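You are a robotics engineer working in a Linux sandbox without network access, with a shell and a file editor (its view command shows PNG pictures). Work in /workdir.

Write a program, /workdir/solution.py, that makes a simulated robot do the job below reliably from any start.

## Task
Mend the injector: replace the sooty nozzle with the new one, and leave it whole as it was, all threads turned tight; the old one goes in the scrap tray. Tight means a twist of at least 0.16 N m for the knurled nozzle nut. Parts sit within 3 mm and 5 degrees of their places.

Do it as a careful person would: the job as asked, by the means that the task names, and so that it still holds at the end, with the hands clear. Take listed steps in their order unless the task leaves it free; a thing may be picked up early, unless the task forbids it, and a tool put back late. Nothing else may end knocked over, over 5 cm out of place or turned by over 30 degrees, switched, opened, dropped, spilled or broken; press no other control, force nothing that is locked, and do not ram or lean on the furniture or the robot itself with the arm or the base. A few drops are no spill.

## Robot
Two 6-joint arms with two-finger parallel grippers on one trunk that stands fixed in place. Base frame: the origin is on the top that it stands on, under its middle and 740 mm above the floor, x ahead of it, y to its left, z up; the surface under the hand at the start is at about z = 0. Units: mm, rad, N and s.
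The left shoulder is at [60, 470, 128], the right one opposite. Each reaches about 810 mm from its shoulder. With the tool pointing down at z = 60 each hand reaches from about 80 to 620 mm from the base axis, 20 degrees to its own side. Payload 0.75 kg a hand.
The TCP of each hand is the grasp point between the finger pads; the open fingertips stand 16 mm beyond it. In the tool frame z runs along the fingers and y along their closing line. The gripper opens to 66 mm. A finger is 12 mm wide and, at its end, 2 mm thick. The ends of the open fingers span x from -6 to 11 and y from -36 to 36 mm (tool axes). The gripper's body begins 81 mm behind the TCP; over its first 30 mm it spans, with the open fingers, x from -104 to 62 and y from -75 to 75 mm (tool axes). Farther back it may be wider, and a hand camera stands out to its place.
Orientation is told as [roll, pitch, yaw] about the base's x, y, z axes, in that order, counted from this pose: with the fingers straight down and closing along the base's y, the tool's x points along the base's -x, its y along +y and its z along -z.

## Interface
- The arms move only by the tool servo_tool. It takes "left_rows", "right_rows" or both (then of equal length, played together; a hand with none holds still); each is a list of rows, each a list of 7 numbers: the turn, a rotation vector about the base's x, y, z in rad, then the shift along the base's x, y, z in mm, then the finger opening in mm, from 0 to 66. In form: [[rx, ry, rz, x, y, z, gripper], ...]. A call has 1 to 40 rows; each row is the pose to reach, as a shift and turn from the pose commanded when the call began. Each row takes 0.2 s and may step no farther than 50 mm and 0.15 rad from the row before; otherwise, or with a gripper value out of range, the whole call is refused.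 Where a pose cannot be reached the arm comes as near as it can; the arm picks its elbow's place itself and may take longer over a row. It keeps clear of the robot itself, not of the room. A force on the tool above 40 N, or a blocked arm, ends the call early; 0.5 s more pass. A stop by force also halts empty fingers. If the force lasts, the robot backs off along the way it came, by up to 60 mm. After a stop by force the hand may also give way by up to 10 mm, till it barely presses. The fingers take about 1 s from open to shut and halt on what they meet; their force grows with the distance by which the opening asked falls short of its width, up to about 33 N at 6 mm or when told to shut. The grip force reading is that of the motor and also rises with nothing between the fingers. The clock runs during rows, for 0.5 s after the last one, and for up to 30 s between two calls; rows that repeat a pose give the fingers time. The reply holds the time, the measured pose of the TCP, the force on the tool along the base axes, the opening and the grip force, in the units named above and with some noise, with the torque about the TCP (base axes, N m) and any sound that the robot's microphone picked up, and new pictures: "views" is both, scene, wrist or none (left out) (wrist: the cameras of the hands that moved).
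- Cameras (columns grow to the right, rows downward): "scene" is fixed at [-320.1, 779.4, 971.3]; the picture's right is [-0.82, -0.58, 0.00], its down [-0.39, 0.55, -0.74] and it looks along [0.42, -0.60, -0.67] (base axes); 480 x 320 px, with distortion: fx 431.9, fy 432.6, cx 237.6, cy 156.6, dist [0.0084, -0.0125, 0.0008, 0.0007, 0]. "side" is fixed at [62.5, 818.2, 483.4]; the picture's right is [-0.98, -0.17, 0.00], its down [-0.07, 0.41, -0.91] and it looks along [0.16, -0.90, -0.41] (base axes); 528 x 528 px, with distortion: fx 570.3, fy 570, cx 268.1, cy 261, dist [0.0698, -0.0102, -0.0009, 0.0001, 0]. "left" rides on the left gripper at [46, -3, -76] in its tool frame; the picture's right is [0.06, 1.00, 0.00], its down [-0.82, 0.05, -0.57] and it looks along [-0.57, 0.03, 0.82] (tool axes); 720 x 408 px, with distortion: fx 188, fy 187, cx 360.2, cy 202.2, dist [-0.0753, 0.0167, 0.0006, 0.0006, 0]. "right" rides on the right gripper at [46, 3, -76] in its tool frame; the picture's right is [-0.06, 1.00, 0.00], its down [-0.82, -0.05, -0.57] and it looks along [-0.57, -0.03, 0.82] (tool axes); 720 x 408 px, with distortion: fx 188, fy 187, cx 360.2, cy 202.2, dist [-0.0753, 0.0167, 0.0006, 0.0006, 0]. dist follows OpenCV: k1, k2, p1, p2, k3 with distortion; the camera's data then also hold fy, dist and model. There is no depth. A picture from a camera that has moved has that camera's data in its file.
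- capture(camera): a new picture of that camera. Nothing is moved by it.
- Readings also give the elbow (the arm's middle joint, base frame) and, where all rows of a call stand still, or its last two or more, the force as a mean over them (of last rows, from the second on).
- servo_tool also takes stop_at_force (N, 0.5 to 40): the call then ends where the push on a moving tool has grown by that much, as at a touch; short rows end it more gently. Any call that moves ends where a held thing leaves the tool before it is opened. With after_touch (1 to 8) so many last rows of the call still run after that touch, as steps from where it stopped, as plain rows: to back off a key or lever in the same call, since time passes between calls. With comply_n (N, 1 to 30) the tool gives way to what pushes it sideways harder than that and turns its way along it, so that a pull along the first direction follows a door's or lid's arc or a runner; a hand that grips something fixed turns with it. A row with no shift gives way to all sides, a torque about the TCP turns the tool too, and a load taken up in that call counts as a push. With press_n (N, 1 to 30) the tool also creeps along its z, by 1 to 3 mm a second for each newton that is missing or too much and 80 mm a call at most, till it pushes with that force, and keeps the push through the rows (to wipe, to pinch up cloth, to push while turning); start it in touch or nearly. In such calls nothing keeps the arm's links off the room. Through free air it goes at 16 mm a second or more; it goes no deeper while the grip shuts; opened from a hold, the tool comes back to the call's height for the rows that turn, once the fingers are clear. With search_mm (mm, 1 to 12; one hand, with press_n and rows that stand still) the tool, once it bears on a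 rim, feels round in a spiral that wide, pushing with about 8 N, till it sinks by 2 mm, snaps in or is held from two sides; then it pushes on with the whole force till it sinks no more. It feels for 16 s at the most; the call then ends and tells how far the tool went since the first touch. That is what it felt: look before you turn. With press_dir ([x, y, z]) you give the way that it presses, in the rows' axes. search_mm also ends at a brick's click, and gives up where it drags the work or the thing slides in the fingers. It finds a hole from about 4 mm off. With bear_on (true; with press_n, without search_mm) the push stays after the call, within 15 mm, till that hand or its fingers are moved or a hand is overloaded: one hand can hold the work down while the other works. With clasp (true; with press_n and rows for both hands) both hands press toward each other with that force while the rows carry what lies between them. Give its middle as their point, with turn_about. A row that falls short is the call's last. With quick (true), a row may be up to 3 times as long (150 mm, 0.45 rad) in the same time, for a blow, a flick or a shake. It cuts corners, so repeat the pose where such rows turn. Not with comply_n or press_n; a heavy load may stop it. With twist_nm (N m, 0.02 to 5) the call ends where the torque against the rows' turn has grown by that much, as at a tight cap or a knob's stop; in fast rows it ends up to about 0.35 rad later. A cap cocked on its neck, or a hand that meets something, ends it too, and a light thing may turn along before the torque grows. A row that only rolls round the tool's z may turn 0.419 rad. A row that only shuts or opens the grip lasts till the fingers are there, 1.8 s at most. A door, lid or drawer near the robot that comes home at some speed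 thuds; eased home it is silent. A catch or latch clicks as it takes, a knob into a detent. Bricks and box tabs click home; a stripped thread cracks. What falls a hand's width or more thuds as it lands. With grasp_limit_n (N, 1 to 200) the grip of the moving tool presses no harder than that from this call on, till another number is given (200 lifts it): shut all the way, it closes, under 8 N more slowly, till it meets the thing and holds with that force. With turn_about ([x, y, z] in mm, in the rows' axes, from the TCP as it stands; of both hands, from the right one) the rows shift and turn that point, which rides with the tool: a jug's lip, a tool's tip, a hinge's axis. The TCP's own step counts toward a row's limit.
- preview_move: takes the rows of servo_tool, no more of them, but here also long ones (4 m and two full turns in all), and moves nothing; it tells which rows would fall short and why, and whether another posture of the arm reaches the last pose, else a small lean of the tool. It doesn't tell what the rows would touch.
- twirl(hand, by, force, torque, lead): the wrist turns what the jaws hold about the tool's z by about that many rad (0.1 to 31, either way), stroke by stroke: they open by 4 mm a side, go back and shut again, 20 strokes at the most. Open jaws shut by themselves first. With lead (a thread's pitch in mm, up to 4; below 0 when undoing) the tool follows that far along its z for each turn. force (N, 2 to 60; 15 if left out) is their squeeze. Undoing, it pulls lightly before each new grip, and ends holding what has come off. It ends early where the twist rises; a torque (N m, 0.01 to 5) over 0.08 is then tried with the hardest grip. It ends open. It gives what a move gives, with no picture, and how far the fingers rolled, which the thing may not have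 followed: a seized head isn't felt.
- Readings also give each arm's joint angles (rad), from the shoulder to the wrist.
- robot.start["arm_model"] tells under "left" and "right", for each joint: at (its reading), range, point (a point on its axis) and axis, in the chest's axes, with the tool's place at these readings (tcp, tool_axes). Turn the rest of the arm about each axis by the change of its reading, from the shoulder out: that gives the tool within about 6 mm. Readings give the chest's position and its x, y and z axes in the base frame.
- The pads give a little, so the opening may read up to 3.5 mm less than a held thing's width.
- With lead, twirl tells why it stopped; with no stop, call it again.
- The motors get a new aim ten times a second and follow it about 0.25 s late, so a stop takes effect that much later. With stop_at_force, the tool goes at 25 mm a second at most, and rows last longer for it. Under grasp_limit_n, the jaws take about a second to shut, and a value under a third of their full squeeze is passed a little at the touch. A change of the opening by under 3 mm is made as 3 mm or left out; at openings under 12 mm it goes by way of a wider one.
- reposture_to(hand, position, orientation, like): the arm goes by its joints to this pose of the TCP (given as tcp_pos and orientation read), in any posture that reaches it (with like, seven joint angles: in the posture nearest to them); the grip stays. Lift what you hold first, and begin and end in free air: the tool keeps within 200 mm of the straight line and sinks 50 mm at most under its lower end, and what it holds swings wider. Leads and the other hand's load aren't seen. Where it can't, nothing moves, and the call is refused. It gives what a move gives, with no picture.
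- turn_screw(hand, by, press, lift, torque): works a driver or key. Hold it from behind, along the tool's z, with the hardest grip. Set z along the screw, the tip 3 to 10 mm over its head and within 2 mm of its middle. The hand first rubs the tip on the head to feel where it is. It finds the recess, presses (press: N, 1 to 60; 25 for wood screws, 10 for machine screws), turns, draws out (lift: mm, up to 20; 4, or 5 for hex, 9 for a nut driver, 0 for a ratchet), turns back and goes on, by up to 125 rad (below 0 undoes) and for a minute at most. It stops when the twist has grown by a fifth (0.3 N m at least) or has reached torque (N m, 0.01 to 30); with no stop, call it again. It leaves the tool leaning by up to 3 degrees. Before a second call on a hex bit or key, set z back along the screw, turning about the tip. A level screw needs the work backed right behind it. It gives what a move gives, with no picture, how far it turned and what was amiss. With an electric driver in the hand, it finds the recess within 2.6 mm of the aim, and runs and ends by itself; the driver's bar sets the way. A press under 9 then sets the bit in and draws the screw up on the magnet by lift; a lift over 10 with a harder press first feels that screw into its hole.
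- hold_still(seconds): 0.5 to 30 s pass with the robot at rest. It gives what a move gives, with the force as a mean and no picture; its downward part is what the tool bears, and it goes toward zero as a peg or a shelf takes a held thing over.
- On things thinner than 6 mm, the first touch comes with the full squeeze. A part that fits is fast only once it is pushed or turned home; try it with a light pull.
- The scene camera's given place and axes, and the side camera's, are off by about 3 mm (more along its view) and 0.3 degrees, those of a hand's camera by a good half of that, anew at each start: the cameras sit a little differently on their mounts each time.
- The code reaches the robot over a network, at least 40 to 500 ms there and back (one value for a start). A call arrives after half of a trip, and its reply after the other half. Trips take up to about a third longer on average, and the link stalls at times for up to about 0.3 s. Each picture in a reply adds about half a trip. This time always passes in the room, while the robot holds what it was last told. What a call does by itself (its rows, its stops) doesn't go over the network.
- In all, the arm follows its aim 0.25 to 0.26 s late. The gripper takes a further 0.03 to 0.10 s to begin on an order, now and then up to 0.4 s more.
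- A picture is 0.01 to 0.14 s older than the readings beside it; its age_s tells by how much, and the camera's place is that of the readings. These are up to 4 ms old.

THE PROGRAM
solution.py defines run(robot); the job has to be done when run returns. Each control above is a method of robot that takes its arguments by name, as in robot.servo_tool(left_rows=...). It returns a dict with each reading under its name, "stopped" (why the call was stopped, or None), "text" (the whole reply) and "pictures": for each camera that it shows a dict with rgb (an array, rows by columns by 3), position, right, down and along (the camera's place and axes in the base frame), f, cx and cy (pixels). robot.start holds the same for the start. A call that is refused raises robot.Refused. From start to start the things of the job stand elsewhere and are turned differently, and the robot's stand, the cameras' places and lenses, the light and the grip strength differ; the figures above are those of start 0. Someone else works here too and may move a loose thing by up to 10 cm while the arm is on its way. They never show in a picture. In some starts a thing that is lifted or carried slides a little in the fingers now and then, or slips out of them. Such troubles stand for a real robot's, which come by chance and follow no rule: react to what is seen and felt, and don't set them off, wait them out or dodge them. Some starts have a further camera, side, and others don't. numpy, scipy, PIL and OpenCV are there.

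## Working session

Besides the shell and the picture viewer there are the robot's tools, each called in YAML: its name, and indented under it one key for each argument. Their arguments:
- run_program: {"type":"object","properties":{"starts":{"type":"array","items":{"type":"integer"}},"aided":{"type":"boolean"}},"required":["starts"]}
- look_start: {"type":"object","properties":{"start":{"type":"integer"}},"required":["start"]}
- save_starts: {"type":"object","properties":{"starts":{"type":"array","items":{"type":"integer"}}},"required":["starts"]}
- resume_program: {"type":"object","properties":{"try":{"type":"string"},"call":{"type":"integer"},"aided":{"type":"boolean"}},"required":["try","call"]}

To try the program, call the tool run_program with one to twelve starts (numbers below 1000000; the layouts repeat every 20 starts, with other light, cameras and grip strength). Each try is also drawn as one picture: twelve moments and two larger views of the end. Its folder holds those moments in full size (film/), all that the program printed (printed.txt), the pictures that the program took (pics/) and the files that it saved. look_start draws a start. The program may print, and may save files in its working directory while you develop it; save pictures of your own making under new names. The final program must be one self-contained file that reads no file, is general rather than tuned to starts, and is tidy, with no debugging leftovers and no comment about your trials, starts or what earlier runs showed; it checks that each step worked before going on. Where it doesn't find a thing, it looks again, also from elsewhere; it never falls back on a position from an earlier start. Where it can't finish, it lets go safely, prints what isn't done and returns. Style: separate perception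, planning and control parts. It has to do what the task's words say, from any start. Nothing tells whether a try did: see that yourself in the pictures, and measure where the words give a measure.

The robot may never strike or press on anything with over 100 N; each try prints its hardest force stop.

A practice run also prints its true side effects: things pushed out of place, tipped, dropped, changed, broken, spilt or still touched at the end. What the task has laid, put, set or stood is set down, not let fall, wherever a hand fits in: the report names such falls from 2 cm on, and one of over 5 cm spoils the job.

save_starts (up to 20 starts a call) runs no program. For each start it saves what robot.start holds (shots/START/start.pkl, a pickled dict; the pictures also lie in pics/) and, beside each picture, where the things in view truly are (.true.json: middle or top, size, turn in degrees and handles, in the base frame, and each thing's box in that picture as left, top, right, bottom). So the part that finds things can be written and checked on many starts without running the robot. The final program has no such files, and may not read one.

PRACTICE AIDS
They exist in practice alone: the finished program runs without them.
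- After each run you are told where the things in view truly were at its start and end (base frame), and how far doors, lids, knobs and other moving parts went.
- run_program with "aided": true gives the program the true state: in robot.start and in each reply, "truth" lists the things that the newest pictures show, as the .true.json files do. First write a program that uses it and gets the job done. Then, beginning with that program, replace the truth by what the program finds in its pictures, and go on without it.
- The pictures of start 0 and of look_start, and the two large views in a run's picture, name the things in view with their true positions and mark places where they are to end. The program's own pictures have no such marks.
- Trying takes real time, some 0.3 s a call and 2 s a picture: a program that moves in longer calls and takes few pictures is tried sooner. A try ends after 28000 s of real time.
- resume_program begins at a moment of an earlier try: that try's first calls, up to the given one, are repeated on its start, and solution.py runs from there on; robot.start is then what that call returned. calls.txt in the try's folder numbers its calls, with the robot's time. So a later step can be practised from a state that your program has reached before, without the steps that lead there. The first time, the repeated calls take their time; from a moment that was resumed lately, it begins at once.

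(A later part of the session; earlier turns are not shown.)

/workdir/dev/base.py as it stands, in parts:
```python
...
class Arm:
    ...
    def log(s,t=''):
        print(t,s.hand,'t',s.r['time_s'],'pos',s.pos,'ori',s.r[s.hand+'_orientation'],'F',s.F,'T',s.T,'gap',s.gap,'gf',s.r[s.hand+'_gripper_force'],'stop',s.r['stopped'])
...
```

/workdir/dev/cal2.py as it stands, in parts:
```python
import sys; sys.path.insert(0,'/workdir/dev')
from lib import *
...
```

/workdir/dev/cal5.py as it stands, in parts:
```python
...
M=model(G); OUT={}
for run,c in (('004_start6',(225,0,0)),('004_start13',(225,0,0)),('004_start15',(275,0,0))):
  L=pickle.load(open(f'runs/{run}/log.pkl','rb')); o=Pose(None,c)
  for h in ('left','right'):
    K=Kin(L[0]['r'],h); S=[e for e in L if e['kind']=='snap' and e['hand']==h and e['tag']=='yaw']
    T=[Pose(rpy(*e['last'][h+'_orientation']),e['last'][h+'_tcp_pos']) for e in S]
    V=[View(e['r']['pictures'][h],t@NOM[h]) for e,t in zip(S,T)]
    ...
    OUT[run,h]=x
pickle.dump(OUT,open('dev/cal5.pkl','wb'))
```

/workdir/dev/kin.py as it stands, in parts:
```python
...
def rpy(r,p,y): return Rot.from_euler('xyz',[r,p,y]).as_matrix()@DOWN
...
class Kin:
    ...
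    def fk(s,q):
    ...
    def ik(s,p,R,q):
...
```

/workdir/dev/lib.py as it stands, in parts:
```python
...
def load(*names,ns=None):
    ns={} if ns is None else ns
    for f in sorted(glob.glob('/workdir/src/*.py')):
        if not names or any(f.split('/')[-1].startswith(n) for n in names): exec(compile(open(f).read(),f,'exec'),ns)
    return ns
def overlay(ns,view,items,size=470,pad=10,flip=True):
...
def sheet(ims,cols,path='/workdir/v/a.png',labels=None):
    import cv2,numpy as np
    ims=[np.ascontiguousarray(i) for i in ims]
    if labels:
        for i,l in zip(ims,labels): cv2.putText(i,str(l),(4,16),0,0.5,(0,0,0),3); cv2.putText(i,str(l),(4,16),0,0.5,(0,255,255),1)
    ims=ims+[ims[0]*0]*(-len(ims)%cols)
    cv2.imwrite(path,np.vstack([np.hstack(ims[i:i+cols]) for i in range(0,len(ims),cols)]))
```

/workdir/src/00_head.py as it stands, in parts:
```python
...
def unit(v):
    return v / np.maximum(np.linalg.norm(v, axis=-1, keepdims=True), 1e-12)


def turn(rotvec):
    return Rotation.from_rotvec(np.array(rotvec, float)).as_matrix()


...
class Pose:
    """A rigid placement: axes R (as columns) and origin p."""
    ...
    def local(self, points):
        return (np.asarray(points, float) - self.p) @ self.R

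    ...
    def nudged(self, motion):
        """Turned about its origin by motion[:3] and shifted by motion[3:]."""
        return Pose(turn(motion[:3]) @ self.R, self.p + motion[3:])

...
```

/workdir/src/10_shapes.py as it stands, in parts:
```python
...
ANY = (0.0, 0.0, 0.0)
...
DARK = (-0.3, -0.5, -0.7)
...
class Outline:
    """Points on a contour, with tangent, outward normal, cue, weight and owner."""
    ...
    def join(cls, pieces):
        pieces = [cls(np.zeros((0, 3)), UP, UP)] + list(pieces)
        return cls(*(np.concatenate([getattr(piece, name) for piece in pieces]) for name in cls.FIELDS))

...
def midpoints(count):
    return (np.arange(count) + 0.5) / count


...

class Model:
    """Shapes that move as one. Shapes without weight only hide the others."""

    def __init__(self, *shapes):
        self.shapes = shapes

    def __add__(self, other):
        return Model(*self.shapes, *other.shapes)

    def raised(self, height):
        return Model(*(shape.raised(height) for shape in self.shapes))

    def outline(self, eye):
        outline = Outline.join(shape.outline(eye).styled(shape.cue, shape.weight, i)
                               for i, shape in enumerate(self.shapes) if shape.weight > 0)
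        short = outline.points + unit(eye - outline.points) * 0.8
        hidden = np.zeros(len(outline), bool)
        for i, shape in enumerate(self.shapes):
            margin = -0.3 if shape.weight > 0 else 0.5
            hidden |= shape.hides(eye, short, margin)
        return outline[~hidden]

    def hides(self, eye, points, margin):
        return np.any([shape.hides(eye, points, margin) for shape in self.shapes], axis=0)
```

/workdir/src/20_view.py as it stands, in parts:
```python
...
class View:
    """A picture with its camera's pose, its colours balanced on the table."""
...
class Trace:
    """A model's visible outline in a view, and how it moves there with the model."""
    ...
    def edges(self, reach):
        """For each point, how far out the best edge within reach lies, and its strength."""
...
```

View /workdir/runs/002_start0/film.png

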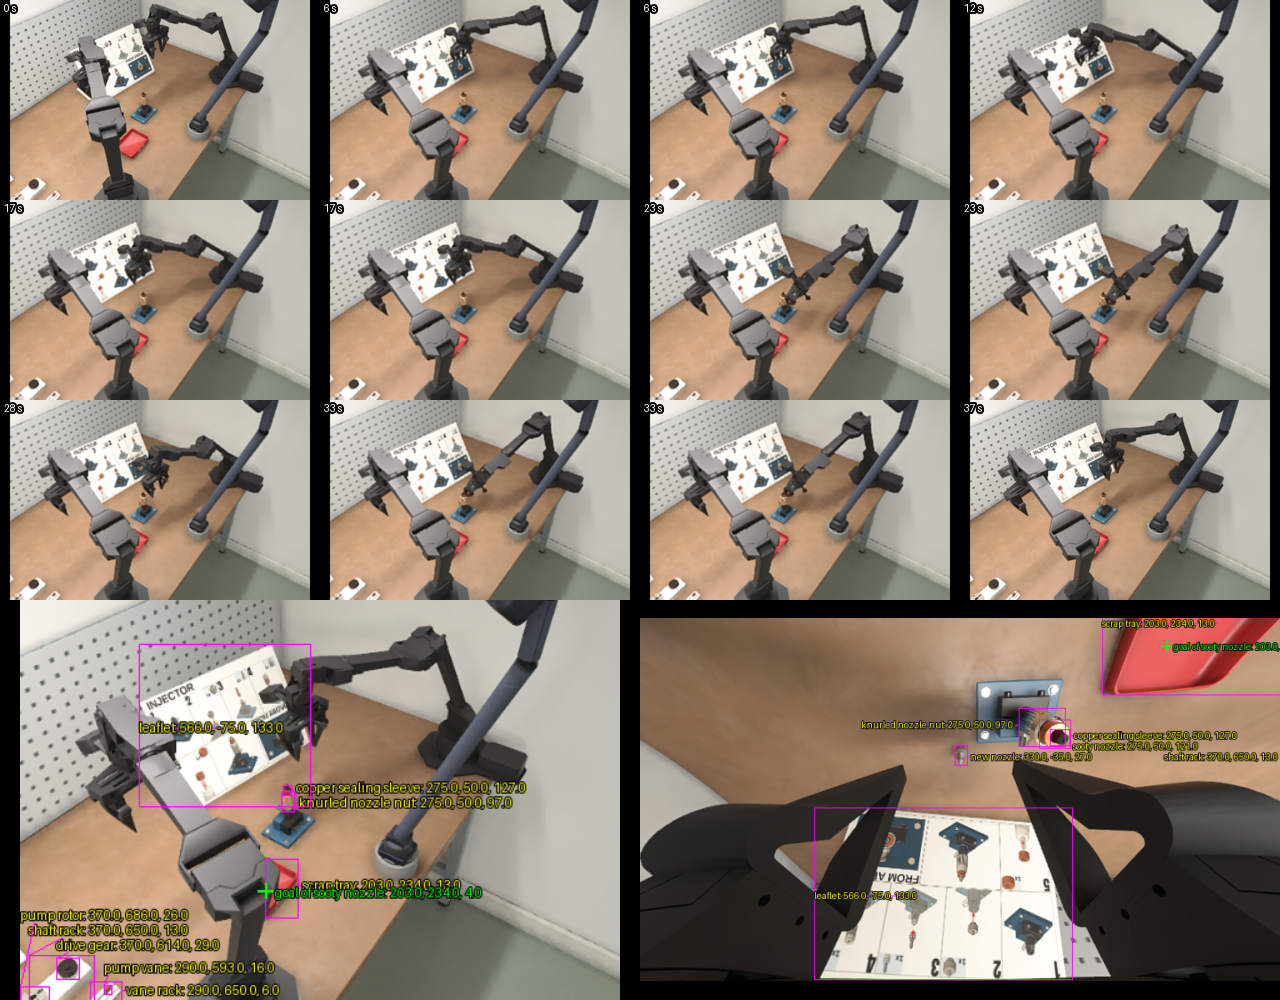

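```bash
cd /workdir && python3 -c "
import cv2,numpy as np
a=[cv2.imread('runs/002_start0/pics/%s_right.png'%n)[::-1,::-1] for n in ('008','011','031','043')]
a=[cv2.resize(i[100:408,140:580],None,fx=2,fy=2,interpolation=cv2.INTER_CUBIC) for i in a]
cv2.imwrite('v/a.png',np.vstack([np.hstack(a[:2]),np.hstack(a[2:])]))
import pickle
L=pickle.load(open('runs/004_start6/log.pkl','rb'))
S=[e for e in L if e['kind']=='snap' and e['tag']=='gap']
ims=[e['r']['pictures'][e['cam']]['rgb'][...,::-1] for e in S]
print([e['last'][e['cam']+'_finger_gap'] for e in S])
ims=[np.clip((i/255.)**0.6*255,0,255).astype(np.uint8) for i in ims]
cv2.imwrite('v/b.png',np.vstack([np.hstack([ims[0],ims[1]]),np.hstack([ims[2],ims[3]]),np.hstack([ims[4],ims[5]])]))
"
```

```text
[65.9, 45.0, 28.1, 20.2, 7.9, 0.0, 65.9, 45.0, 28.1, 20.2, 7.9, 0.0]
```

View /workdir/v/a.png

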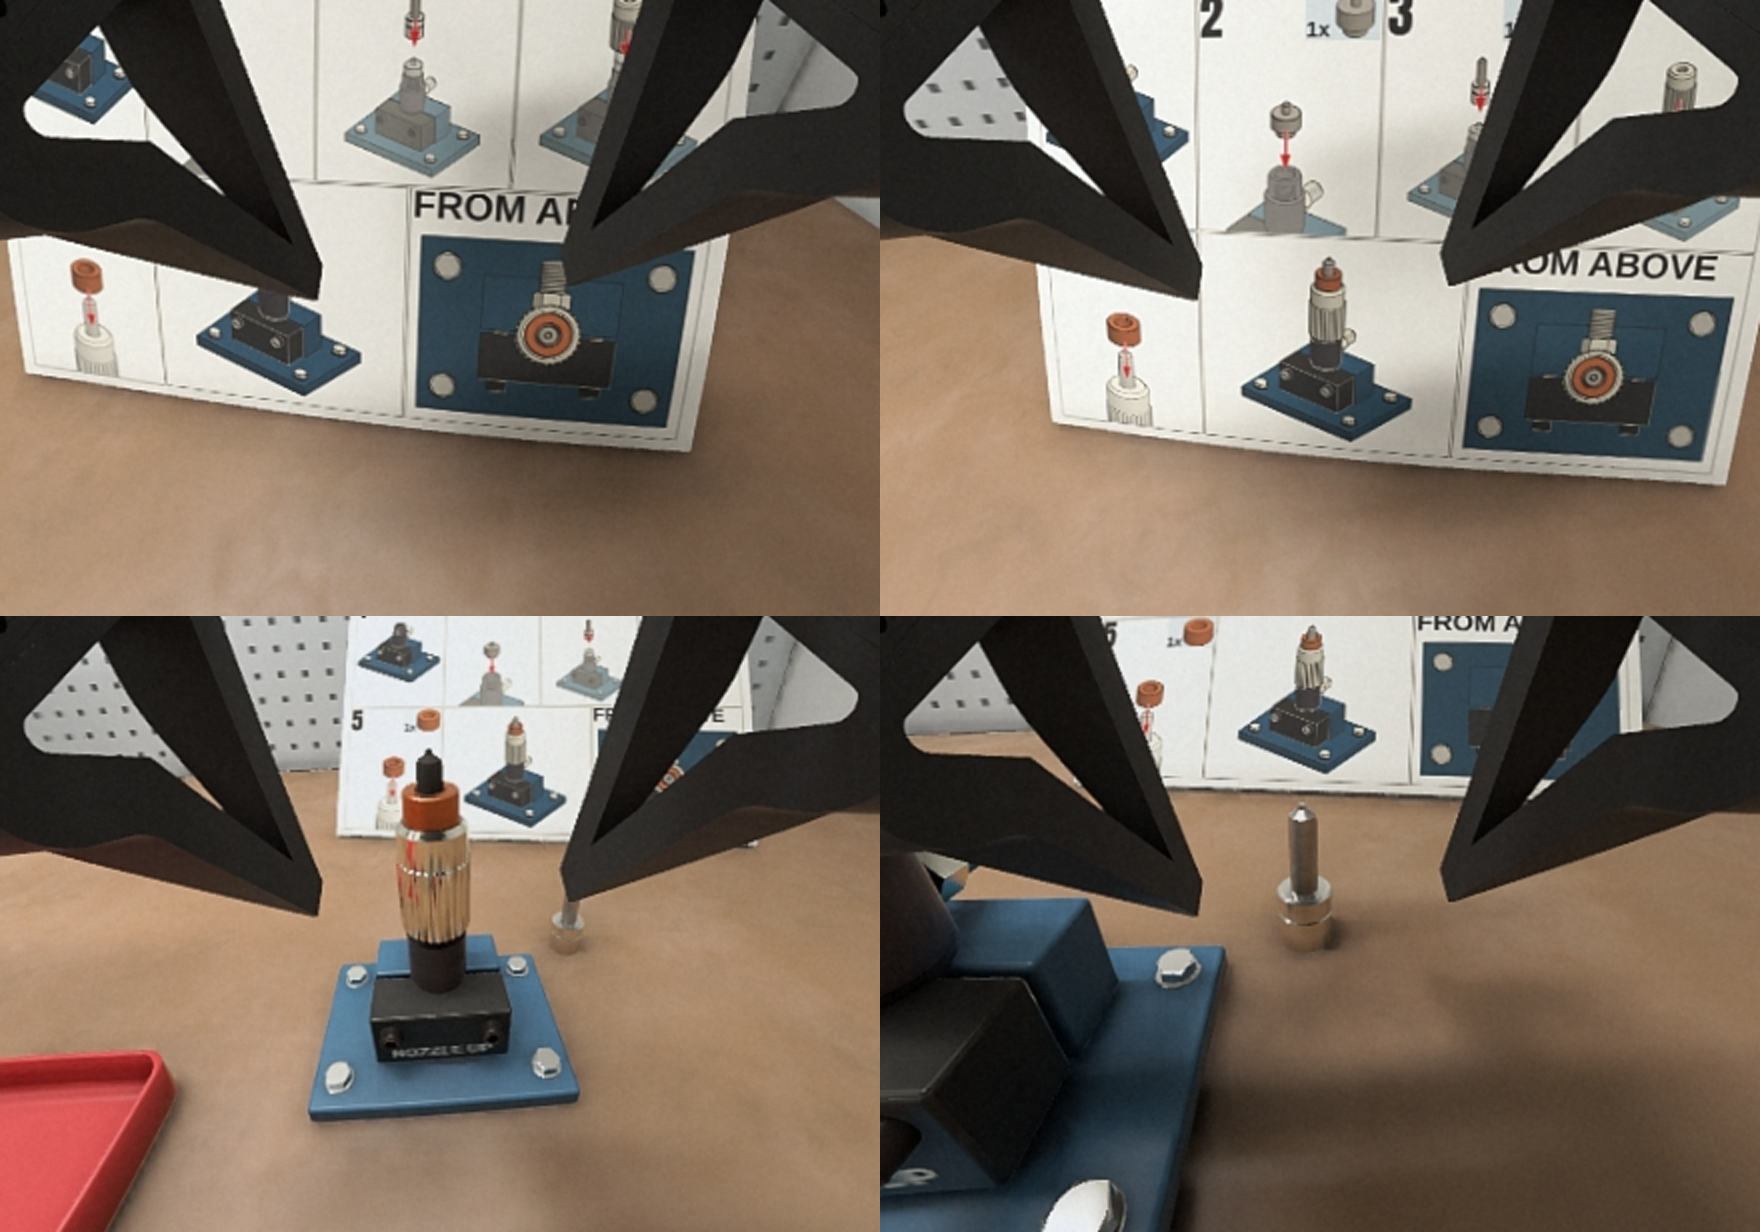

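View /workdir/v/b.png

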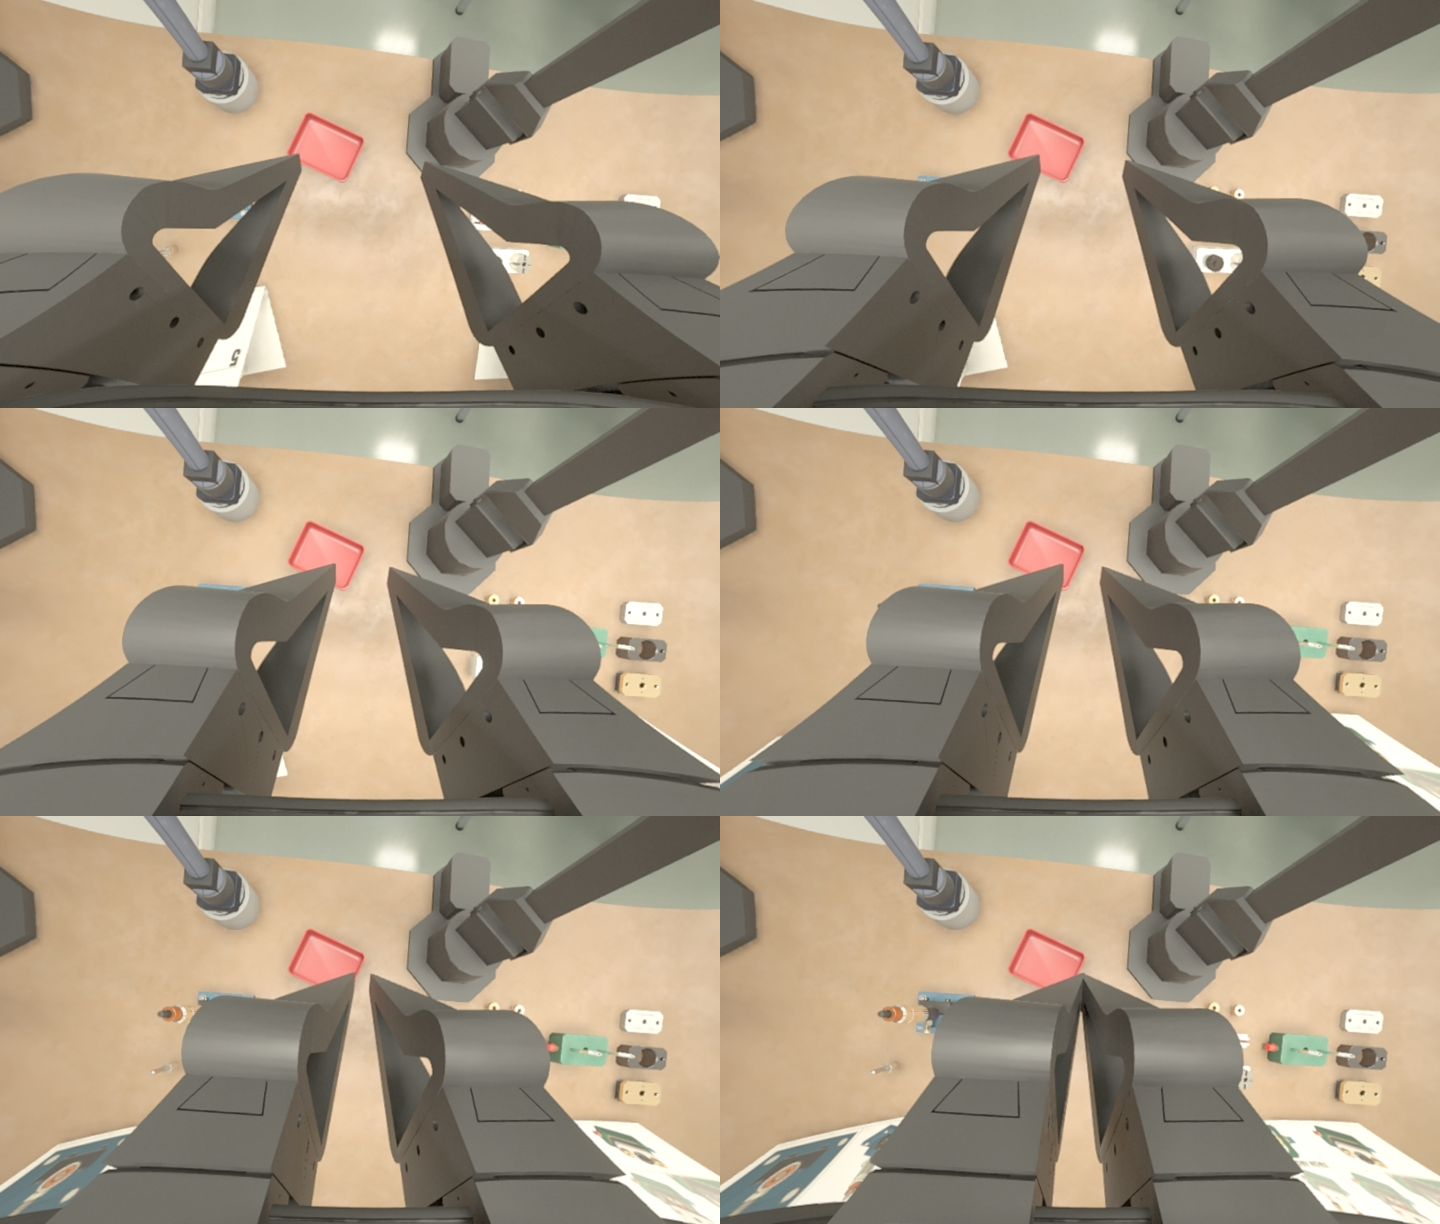

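```bash
cd /workdir && python3 - <<'EOF'
s=open('src/10_shapes.py').read()
s=s.replace('''class Model:''','''class Wire:
    """A chain of straight edges, each with a direction that points out of the body."""

    def __init__(self, corners, normals, cue=ANY, weight=1.0, spacing=2.0):
        self.corners, self.normals = np.array(corners, float), np.array(normals, float)
        self.cue, self.weight, self.spacing = cue, weight, spacing

    def outline(self, eye):
        pieces = []
        for start, end, normal in zip(self.corners, self.corners[1:], self.normals):
            along = 0.1 + 0.8 * midpoints(int(np.linalg.norm(end - start) / self.spacing) + 3)[:, None]
            pieces.append(Outline(start + along * (end - start), unit(end - start), normal))
        return Outline.join(pieces)

    def hides(self, eye, points, margin):
        return np.zeros(len(points), bool)


class Model:''')
open('src/10_shapes.py','w').write(s)
EOF
cat > dev/cal6.py <<'EOF'
import sys; sys.path.insert(0,'/workdir/dev')
from lib import *
load('00','10','20',ns=globals())
from scipy.optimize import least_squares
np.set_printoptions(precision=2,suppress=True,linewidth=200)
NOM=dict(left=Pose(turn(np.radians([-28.08,-26.44,83.61])),[46.45,-2.79,-75.36]),right=Pose(turn(np.radians([-26.87,-28.52,90.21])),[46.48,2.76,-77.03]))
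C5=pickle.load(open('dev/cal5.pkl','rb'))
P0=np.array([(16.75,22,-33.5),(6.4,1,16.5),(-3.4,1,16.1),(-16.3,1,-52.2)])
def corners(P,gap,s): return (P[s>0 and 1 or 0]+[0,gap/2,0])*[1,s,1]
def fingers(P,gap):
    return Model(*[Wire(corners(P,gap,s),[(1,0,0),(0,-s,0),(0,-s,0)],DARK) for s in (-1,1)])
I=[]
for run in ('004_start6','004_start13','004_start15'):
    L=pickle.load(open(f'runs/{run}/log.pkl','rb'))
    for e in L:
        if e['kind']=='snap' and e['tag']=='gap' and e['last'][e['hand']+'_finger_gap']>5:
            h=e['hand']; T=Pose(rpy:=Rotation.from_euler('xyz',e['last'][h+'_orientation']).as_matrix()@TOOL_DOWN,e['last'][h+'_tcp_pos'])
            v=View(e['r']['pictures'][h],T@NOM[h])
            I.append(dict(key=(run,h),v=v,gap=e['last'][h+'_finger_gap']))
keys=sorted(set(i['key'] for i in I))
X={k:C5[k][6:12].copy() for k in keys}; P=np.array([P0,P0])
for it,reach in enumerate((6,6,4,3,2,2,2)):
    for i in I:
        i['v'].pose=NOM[i['key'][1]].nudged(X[i['key']]); i['obs']=[]
        for s in (-1,1):
            c=corners(P,i['gap'],s)
            for j in range(3):
                T=Trace(i['v'],Model(Wire(c[j:j+2],[[(1,0,0),(0,-s,0),(0,-s,0)][j]],DARK)),Pose())
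                off,st=T.edges(reach); k=st>0.08
                if k.any():
                    v=i['v']; v.pose,keep=Pose(),v.pose; rays=v.rays((T.pixels+off[:,None]*T.normals)[k]); v.pose=keep
                    i['obs'].append((s,j,rays))
    def unpack(x):
        p=x[:12].reshape(4,3); d=x[12:24].reshape(4,3)
        return np.array([p+d,p-d]),{k:x[24+6*n:30+6*n] for n,k in enumerate(keys)}
    def res(x,split=False):
        P,X=unpack(x); r=[]
        for i in I:
            cam=NOM[i['key'][1]].nudged(X[i['key']])
            for s,j,rays in i['obs']:
                a,b=cam.local(corners(P,i['gap'],s)[j:j+2]); r.append(rays@unit(np.cross(a,b))*188)
        r=np.concatenate(r)
        if split: return r
        pr=[(x[:12]-P0.ravel())/5,x[12:24]/SYM]
        for k in keys:
            x5=C5[k][6:12]; pr.append((X[k]-x5)[[0,1,3,4]]/[.002,.002,.2,.2]); pr.append(X[k][[2,5]]/[.003,2])
        return np.r_[np.sign(r)*np.sqrt(np.log1p((r/(reach/4))**2))*(reach/4)/0.8,np.concatenate(pr)]
    SYM=float(sys.argv[1])
    x=np.r_[P.mean(0).ravel(),((P[0]-P[1])/2).ravel(),np.concatenate([X[k] for k in keys])]
    x=least_squares(res,x,x_scale=np.r_[np.ones(24),np.tile([.01]*3+[1]*3,len(keys))],max_nfev=15).x; P,X=unpack(x)
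    r=res(x,True); print(reach,len(r),np.median(np.abs(r)),np.std(r))
print(P.mean(0),(P[0]-P[1])/2)
for k in keys: print(k,np.degrees(X[k][:3]),X[k][3:],'c5',np.degrees(C5[k][6:9]),C5[k][9:])
ims=[]
for n in (0,2,5,7,16,28):
    i=I[n]; i['v'].pose=NOM[i['key'][1]].nudged(X[i['key']]); ims.append(overlay(globals(),i['v'],[(fingers(P,i['gap']),Pose())],600,flip=False))
sheet(ims,3)
EOF
python3 dev/cal6.py 0.001; python3 dev/cal6.py 1
```

```text
6 3957 0.0958018703821763 0.24232817328254444
6 4256 0.09416363867054246 0.26289545455982855
4 4255 0.09239065138942401 0.22909526063338218
3 4254 0.09179763972047675 0.20597278037119243
2 4248 0.0921042351612813 0.16995113246595822
2 4250 0.09179205891834558 0.17004053560067214
2 4249 0.09126864974509552 0.16986647865800888
[[ 16.73  23.91 -32.58]
 [  7.82   0.08  16.75]
 [ -2.36  -0.06  16.12]
 [-26.06   6.5  -48.04]] [[ 0.  0.  0.]
 [ 0.  0.  0.]
 [-0. -0.  0.]
 [-0.  0.  0.]]
('004_start13', 'left') [-0.21  0.29 -0.18] [-2.57  1.33  2.58] c5 [-0.19  0.28  0.  ] [-2.86  1.26 -0.1 ]
('004_start13', 'right') [-0.1   0.21 -0.19] [ 0.47  0.55 -1.57] c5 [-0.23  0.23 -0.  ] [0.68 0.41 0.11]
('004_start15', 'left') [ 0.07  0.02 -0.07] [-3.57  0.95 -0.68] c5 [0.09 0.03 0.  ] [-3.17  1.06 -0.09]
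('004_start15', 'right') [-0.17  0.16 -0.05] [-1.36 -0.2   0.71] c5 [-0.29  0.17 -0.  ] [-1.34 -0.25  0.7 ]
('004_start6', 'left') [-0.05  0.22 -0.07] [-2.79 -0.67 -2.13] c5 [-0.02  0.22  0.  ] [-2.9  -0.52  0.05]
('004_start6', 'right') [-0.01  0.26 -0.01] [-1.41 -0.61  0.23] c5 [-0.08  0.24  0.  ] [-1.67 -0.77 -0.25]
6 3957 0.09303346547782551 0.2411844993705832
6 4257 0.09042885202045708 0.2572417062118936
4 4256 0.0901465226005377 0.22476506560409204
3 4254 0.08831914756227757 0.21044316050086023
2 4248 0.08821168505180074 0.17221718456793841
2 4249 0.08818622386594085 0.17330991047643104
2 4246 0.08756616014864028 0.16982512853782578
[[ 16.73  23.84 -32.51]
 [  7.82   0.08  16.73]
 [ -2.36  -0.06  16.13]
 [-26.05   6.5  -48.03]] [[ 0.28 -0.4  -0.14]
 [ 0.1   0.   -0.12]
 [-0.01  0.05  0.13]
 [ 0.07  0.13 -0.01]]
('004_start13', 'left') [-0.26  0.29 -0.09] [-2.58  1.3   2.57] c5 [-0.19  0.28  0.  ] [-2.86  1.26 -0.1 ]
('004_start13', 'right') [-0.14  0.21 -0.11] [ 0.47  0.5  -1.56] c5 [-0.23  0.23 -0.  ] [0.68 0.41 0.11]
('004_start15', 'left') [0.03 0.03 0.04] [-3.57  0.93 -0.69] c5 [0.09 0.03 0.  ] [-3.17  1.06 -0.09]
('004_start15', 'right') [-0.21  0.16  0.04] [-1.37 -0.24  0.71] c5 [-0.29  0.17 -0.  ] [-1.34 -0.25  0.7 ]
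('004_start6', 'left') [-0.09  0.22  0.04] [-2.79 -0.69 -2.15] c5 [-0.02  0.22  0.  ] [-2.9  -0.52  0.05]
('004_start6', 'right') [-0.05  0.26  0.08] [-1.41 -0.64  0.24] c5 [-0.08  0.24  0.  ] [-1.67 -0.77 -0.25]
```

View /workdir/v/a.png

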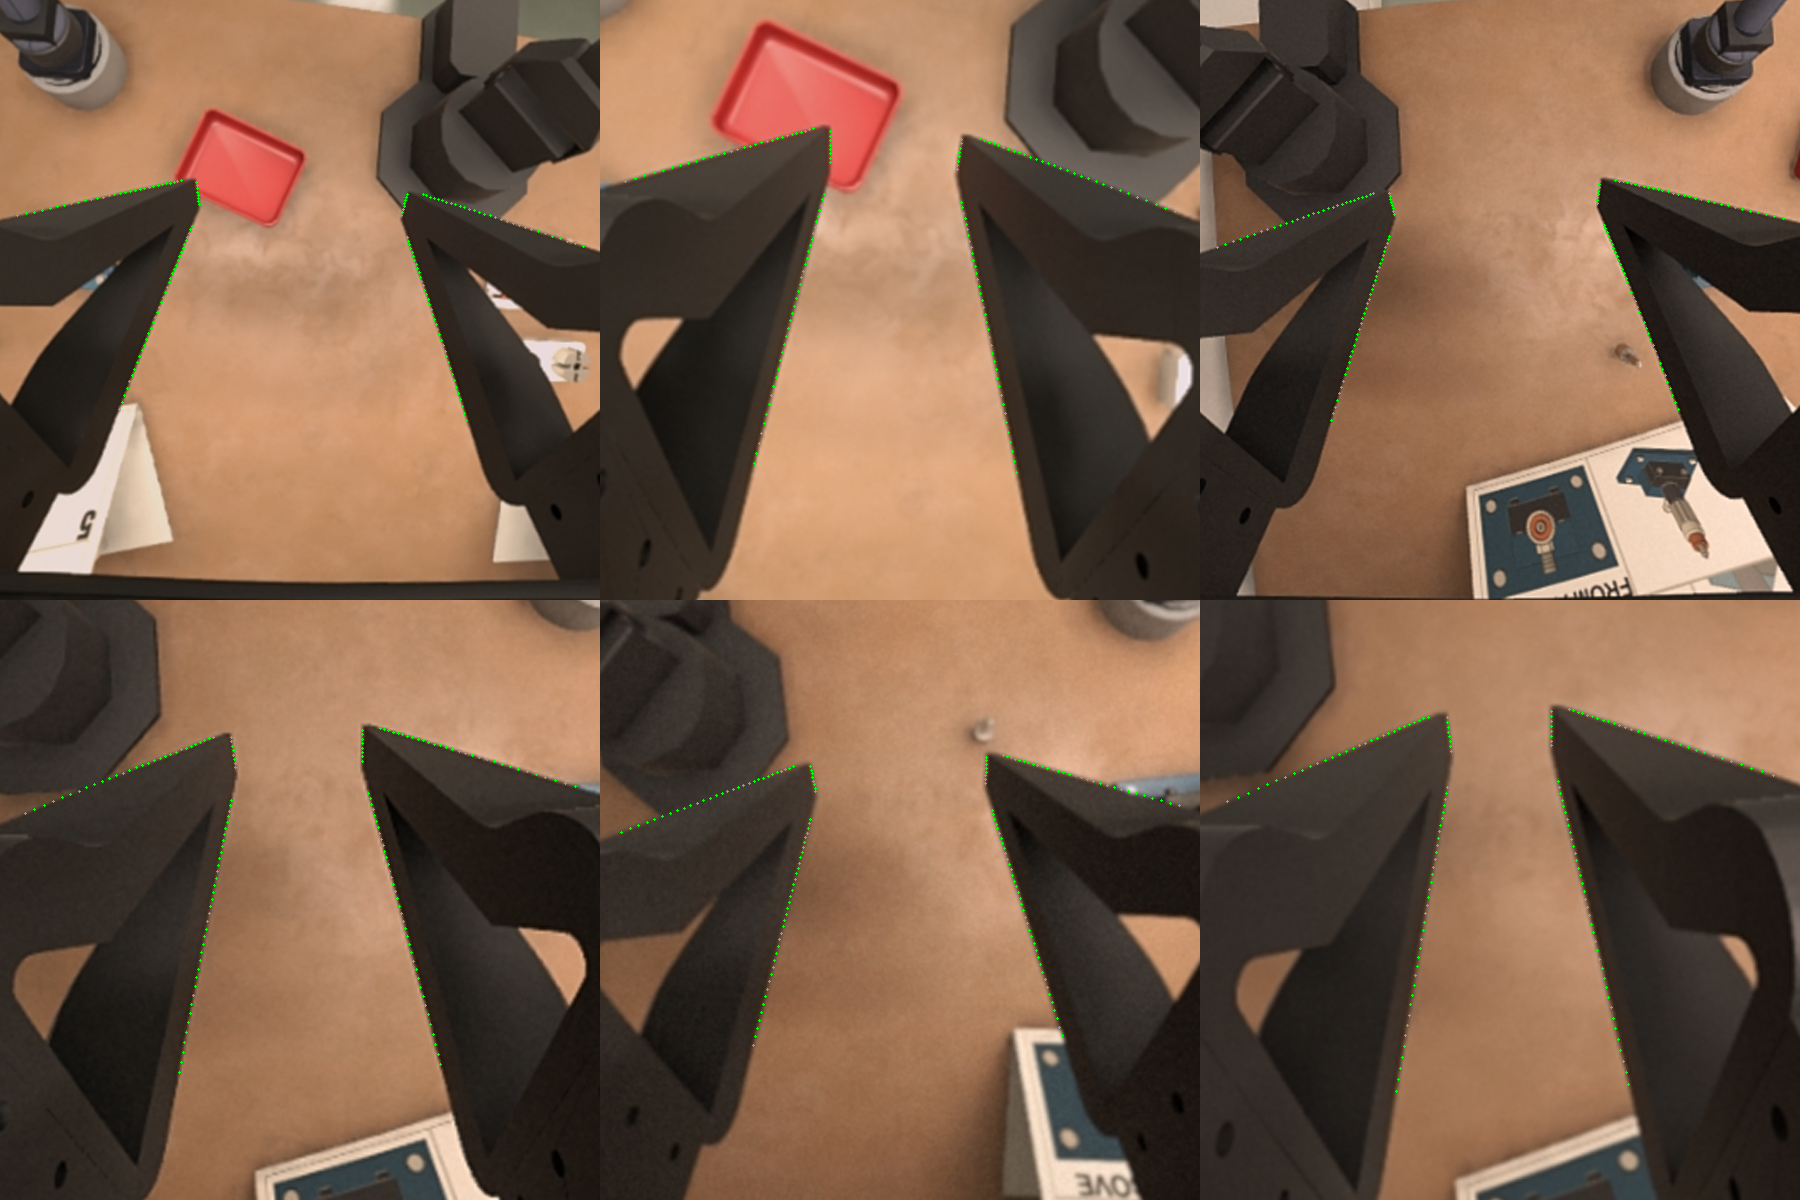

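```bash
cd /workdir && cat > dev/an4.py <<'EOF'
import sys,pickle; sys.path.insert(0,'dev')
from kin import *
np.set_printoptions(precision=2,suppress=True,linewidth=200)
for run in ('003_start0','004_start6','004_start13','004_start15'):
  L=pickle.load(open(f'runs/{run}/log.pkl','rb'))
  for h in ('left','right'):
    K=Kin(L[0]['r'],h); A=[];B=[]
    for e in L:
        if e['kind']=='move' and e['hand']==h:
            r=e['r']; q=K.ik(np.array(r[h+'_tcp_pos']),rpy(*r[h+'_orientation']),np.array(r[h+'_joint angles'])[J])
            qc=K.ik(e['cp'],e['cR'],q); Jc=K.fk(q)[2]
            tau=Jc[:3].T@np.array(r[h+'_force'])/1000+Jc[3:].T@np.array(r[h+'_torque'])
            A.append(tau);B.append((q-qc)*1000)
    if len(A)<10: continue
    A=np.array(A);B=np.array(B); print(run,h,len(A))
    for j in range(6):
        c=np.polyfit(A[:,j],B[:,j],1); print('  ',j,c,'res',np.std(B[:,j]-np.polyval(c,A[:,j])).round(2),'sd',B[:,j].std().round(1),'tau',A[:,j].min().round(2),A[:,j].max().round(2),'lag',B[:,j].min().round(1),B[:,j].max().round(1))
print(L[3]['r']['text'])
K=Kin(L[0]['r'],'left'); print(K.pt,K.ax,K.tcp,K.R0,K.range,K.at)
EOF
python3 dev/an4.py
```

```text
003_start0 left 121
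   0 [2.95 3.53] res 3.07 sd 3.2 tau -0.62 1.05 lag -6.8 11.9
   1 [-0.93 11.03] res 12.18 sd 12.2 tau -1.91 2.96 lag -16.1 38.6
   2 [1.76 9.52] res 6.3 sd 8.3 tau -4.67 4.88 lag -23.5 23.8
   3 [ 4.9  -5.19] res 5.76 sd 5.8 tau -0.48 0.34 lag -16.1 18.1
   4 [-1.57 -2.11] res 7.36 sd 7.9 tau -3.34 3.05 lag -15.6 37.7
   5 [39.4   5.87] res 4.07 sd 4.3 tau -0.09 0.07 lag -14.5 13.9
004_start6 left 23
   0 [-1.7  -0.04] res 4.29 sd 4.3 tau -0.6 0.71 lag -6.4 14.2
   1 [-4.71 -2.52] res 13.73 sd 15.4 tau -2.47 2.65 lag -32.1 21.7
   2 [2.04 1.4 ] res 17.07 sd 18.3 tau -5.57 5.3 lag -29.1 49.5
   3 [3.11 2.7 ] res 7.69 sd 7.7 tau -0.79 0.16 lag -10.9 19.8
   4 [-0.48  4.75] res 16.87 sd 16.9 tau -4.08 3.7 lag -22.8 43.2
   5 [21.54  5.49] res 6.21 sd 6.3 tau -0.07 0.07 lag -6.9 15.3
004_start6 right 23
   0 [-5.99 -1.73] res 3.13 sd 3.7 tau -0.79 0.65 lag -7.7 4.3
   1 [-0.53 -1.64] res 16.8 sd 16.8 tau -1.72 2.29 lag -27.9 28.5
   2 [ 0.25 -3.36] res 22.86 sd 22.9 tau -3.77 4.95 lag -40.9 42.5
   3 [5.57 5.53] res 8.68 sd 8.7 tau -0.51 0.16 lag -12.0 21.0
   4 [2.22 9.69] res 20.06 sd 20.5 tau -2.81 3.33 lag -23.8 58.2
   5 [28.13  5.24] res 7.05 sd 7.1 tau -0.06 0.04 lag -7.3 15.8
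004_start13 left 23
   0 [-7.81 -1.67] res 3.08 sd 3.8 tau -0.76 0.59 lag -7.1 4.8
   1 [-2.84 -1.42] res 14.36 sd 14.9 tau -2.47 2.83 lag -26.8 21.0
   2 [2.27 0.18] res 19.86 sd 21.2 tau -4.25 5.86 lag -32.3 47.2
   3 [9.97 3.94] res 7.7 sd 7.9 tau -0.58 0.15 lag -14.2 19.5
   4 [0.16 4.8 ] res 19.77 sd 19.8 tau -3.12 4.18 lag -25.1 47.7
   5 [92.23  0.24] res 4.38 sd 5.5 tau -0.05 0.08 lag -11.0 8.7
004_start13 right 23
   0 [-11.06  -2.81] res 5.5 sd 6.2 tau -0.48 0.45 lag -12.7 7.5
   1 [-1.27  1.04] res 14.13 sd 14.2 tau -1.64 3.02 lag -25.7 25.2
   2 [ 0.26 -5.97] res 24.27 sd 24.3 tau -3.65 5.12 lag -47.8 57.9
   3 [1.96 4.9 ] res 9.19 sd 9.2 tau -0.52 0.18 lag -14.7 22.5
   4 [ 3.89 10.23] res 20.9 sd 22.2 tau -2.44 3.45 lag -29.2 63.3
   5 [21.82  3.86] res 6.57 sd 6.6 tau -0.09 0.06 lag -10.4 14.1
004_start15 left 23
   0 [-8.93 -2.97] res 4.36 sd 5.1 tau -0.39 0.53 lag -11.3 3.8
   1 [0.25 6.25] res 18.39 sd 18.4 tau -1.5 2.53 lag -19.7 28.7
   2 [-0.84  0.27] res 22.33 sd 22.5 tau -5.67 4.9 lag -46.6 45.2
   3 [4.12 2.3 ] res 8.67 sd 8.7 tau -0.55 0.16 lag -11.5 22.0
   4 [3.1 4.7] res 19.33 sd 20.7 tau -4.87 4.02 lag -25.3 52.6
   5 [-5.79  2.56] res 3.91 sd 3.9 tau -0.06 0.09 lag -6.3 9.3
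004_start15 right 23
   0 [-5.83 -5.36] res 5.44 sd 5.7 tau -0.53 0.53 lag -13.7 5.0
   1 [-4.28 -0.66] res 18.87 sd 19.7 tau -2.34 2.55 lag -43.5 29.9
   2 [ 1.31 -4.59] res 30.48 sd 30.7 tau -5.46 5.51 lag -58.7 63.4
   3 [-3.53  4.99] res 8.98 sd 9.0 tau -0.65 0.18 lag -15.8 21.3
   4 [ 1.17 12.76] res 26.01 sd 26.1 tau -4.74 4.29 lag -28.1 69.2
   5 [-36.49   1.68] res 6.15 sd 6.3 tau -0.06 0.08 lag -9.0 12.6
time_s: 6.1
left_tcp_pos: [200.3, 253.5, 303.3]
left_orientation: [-0.009, 0.589, 0.009]
left_force: [-5.2, 5.0, -4.6]
left_torque: [-0.14, -0.32, 0.2]
left_finger_gap: 66.0
left_gripper_force: 0.0
left_joint angles: [0.705, -0.091, 0.0, 1.536, 0.445, 2.112, 0.867]
left_elbow: [85.0, 449.1, 431.9]
right_tcp_pos: [251.2, -330.7, 324.7]
right_orientation: [-0.003, 0.011, 0.0]
right_force: [6.8, 6.0, 5.3]
right_torque: [0.12, -0.29, -0.04]
right_finger_gap: 66.0
right_gripper_force: 0.0
right_joint angles: [0.627, -0.347, 0.0, 1.599, 0.005, 1.901, 0.628]
right_elbow: [22.7, -497.0, 430.1]
left joints allow a turn about the tool's z of: [3.84, -2.094]
chest position: [-0.0, 0.1, 128.0]
chest axes: [[1.0, 0.0, 0.0], [0.0, 1.0, 0.0], [0.0, 0.0, 1.0]]
[[ 60.  470.   80. ]
 [ 60.  470.  128. ]
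 [117.  402.9 420.9]
 [242.  255.6 472.8]
 [304.5 182.  498.7]
 [303.8 182.9 394. ]] [[ 0.    0.   -1.  ]
 [ 0.76  0.65  0.  ]
 [ 0.76  0.65  0.  ]
 [-0.63  0.74 -0.26]
 [ 0.76  0.65 -0.  ]
 [ 0.01 -0.01  1.  ]] [303.1 183.6 299. ] [[-1.   -0.   -0.01]
 [-0.    1.    0.01]
 [ 0.01  0.01 -1.  ]] [[-3.05  3.05]
 [-1.82  1.22]
 [ 0.03  3.11]
 [-3.05  3.05]
 [-1.83  2.2 ]
 [-3.05  3.05]] [0.87 0.1  1.21 0.   1.84 0.87]
```

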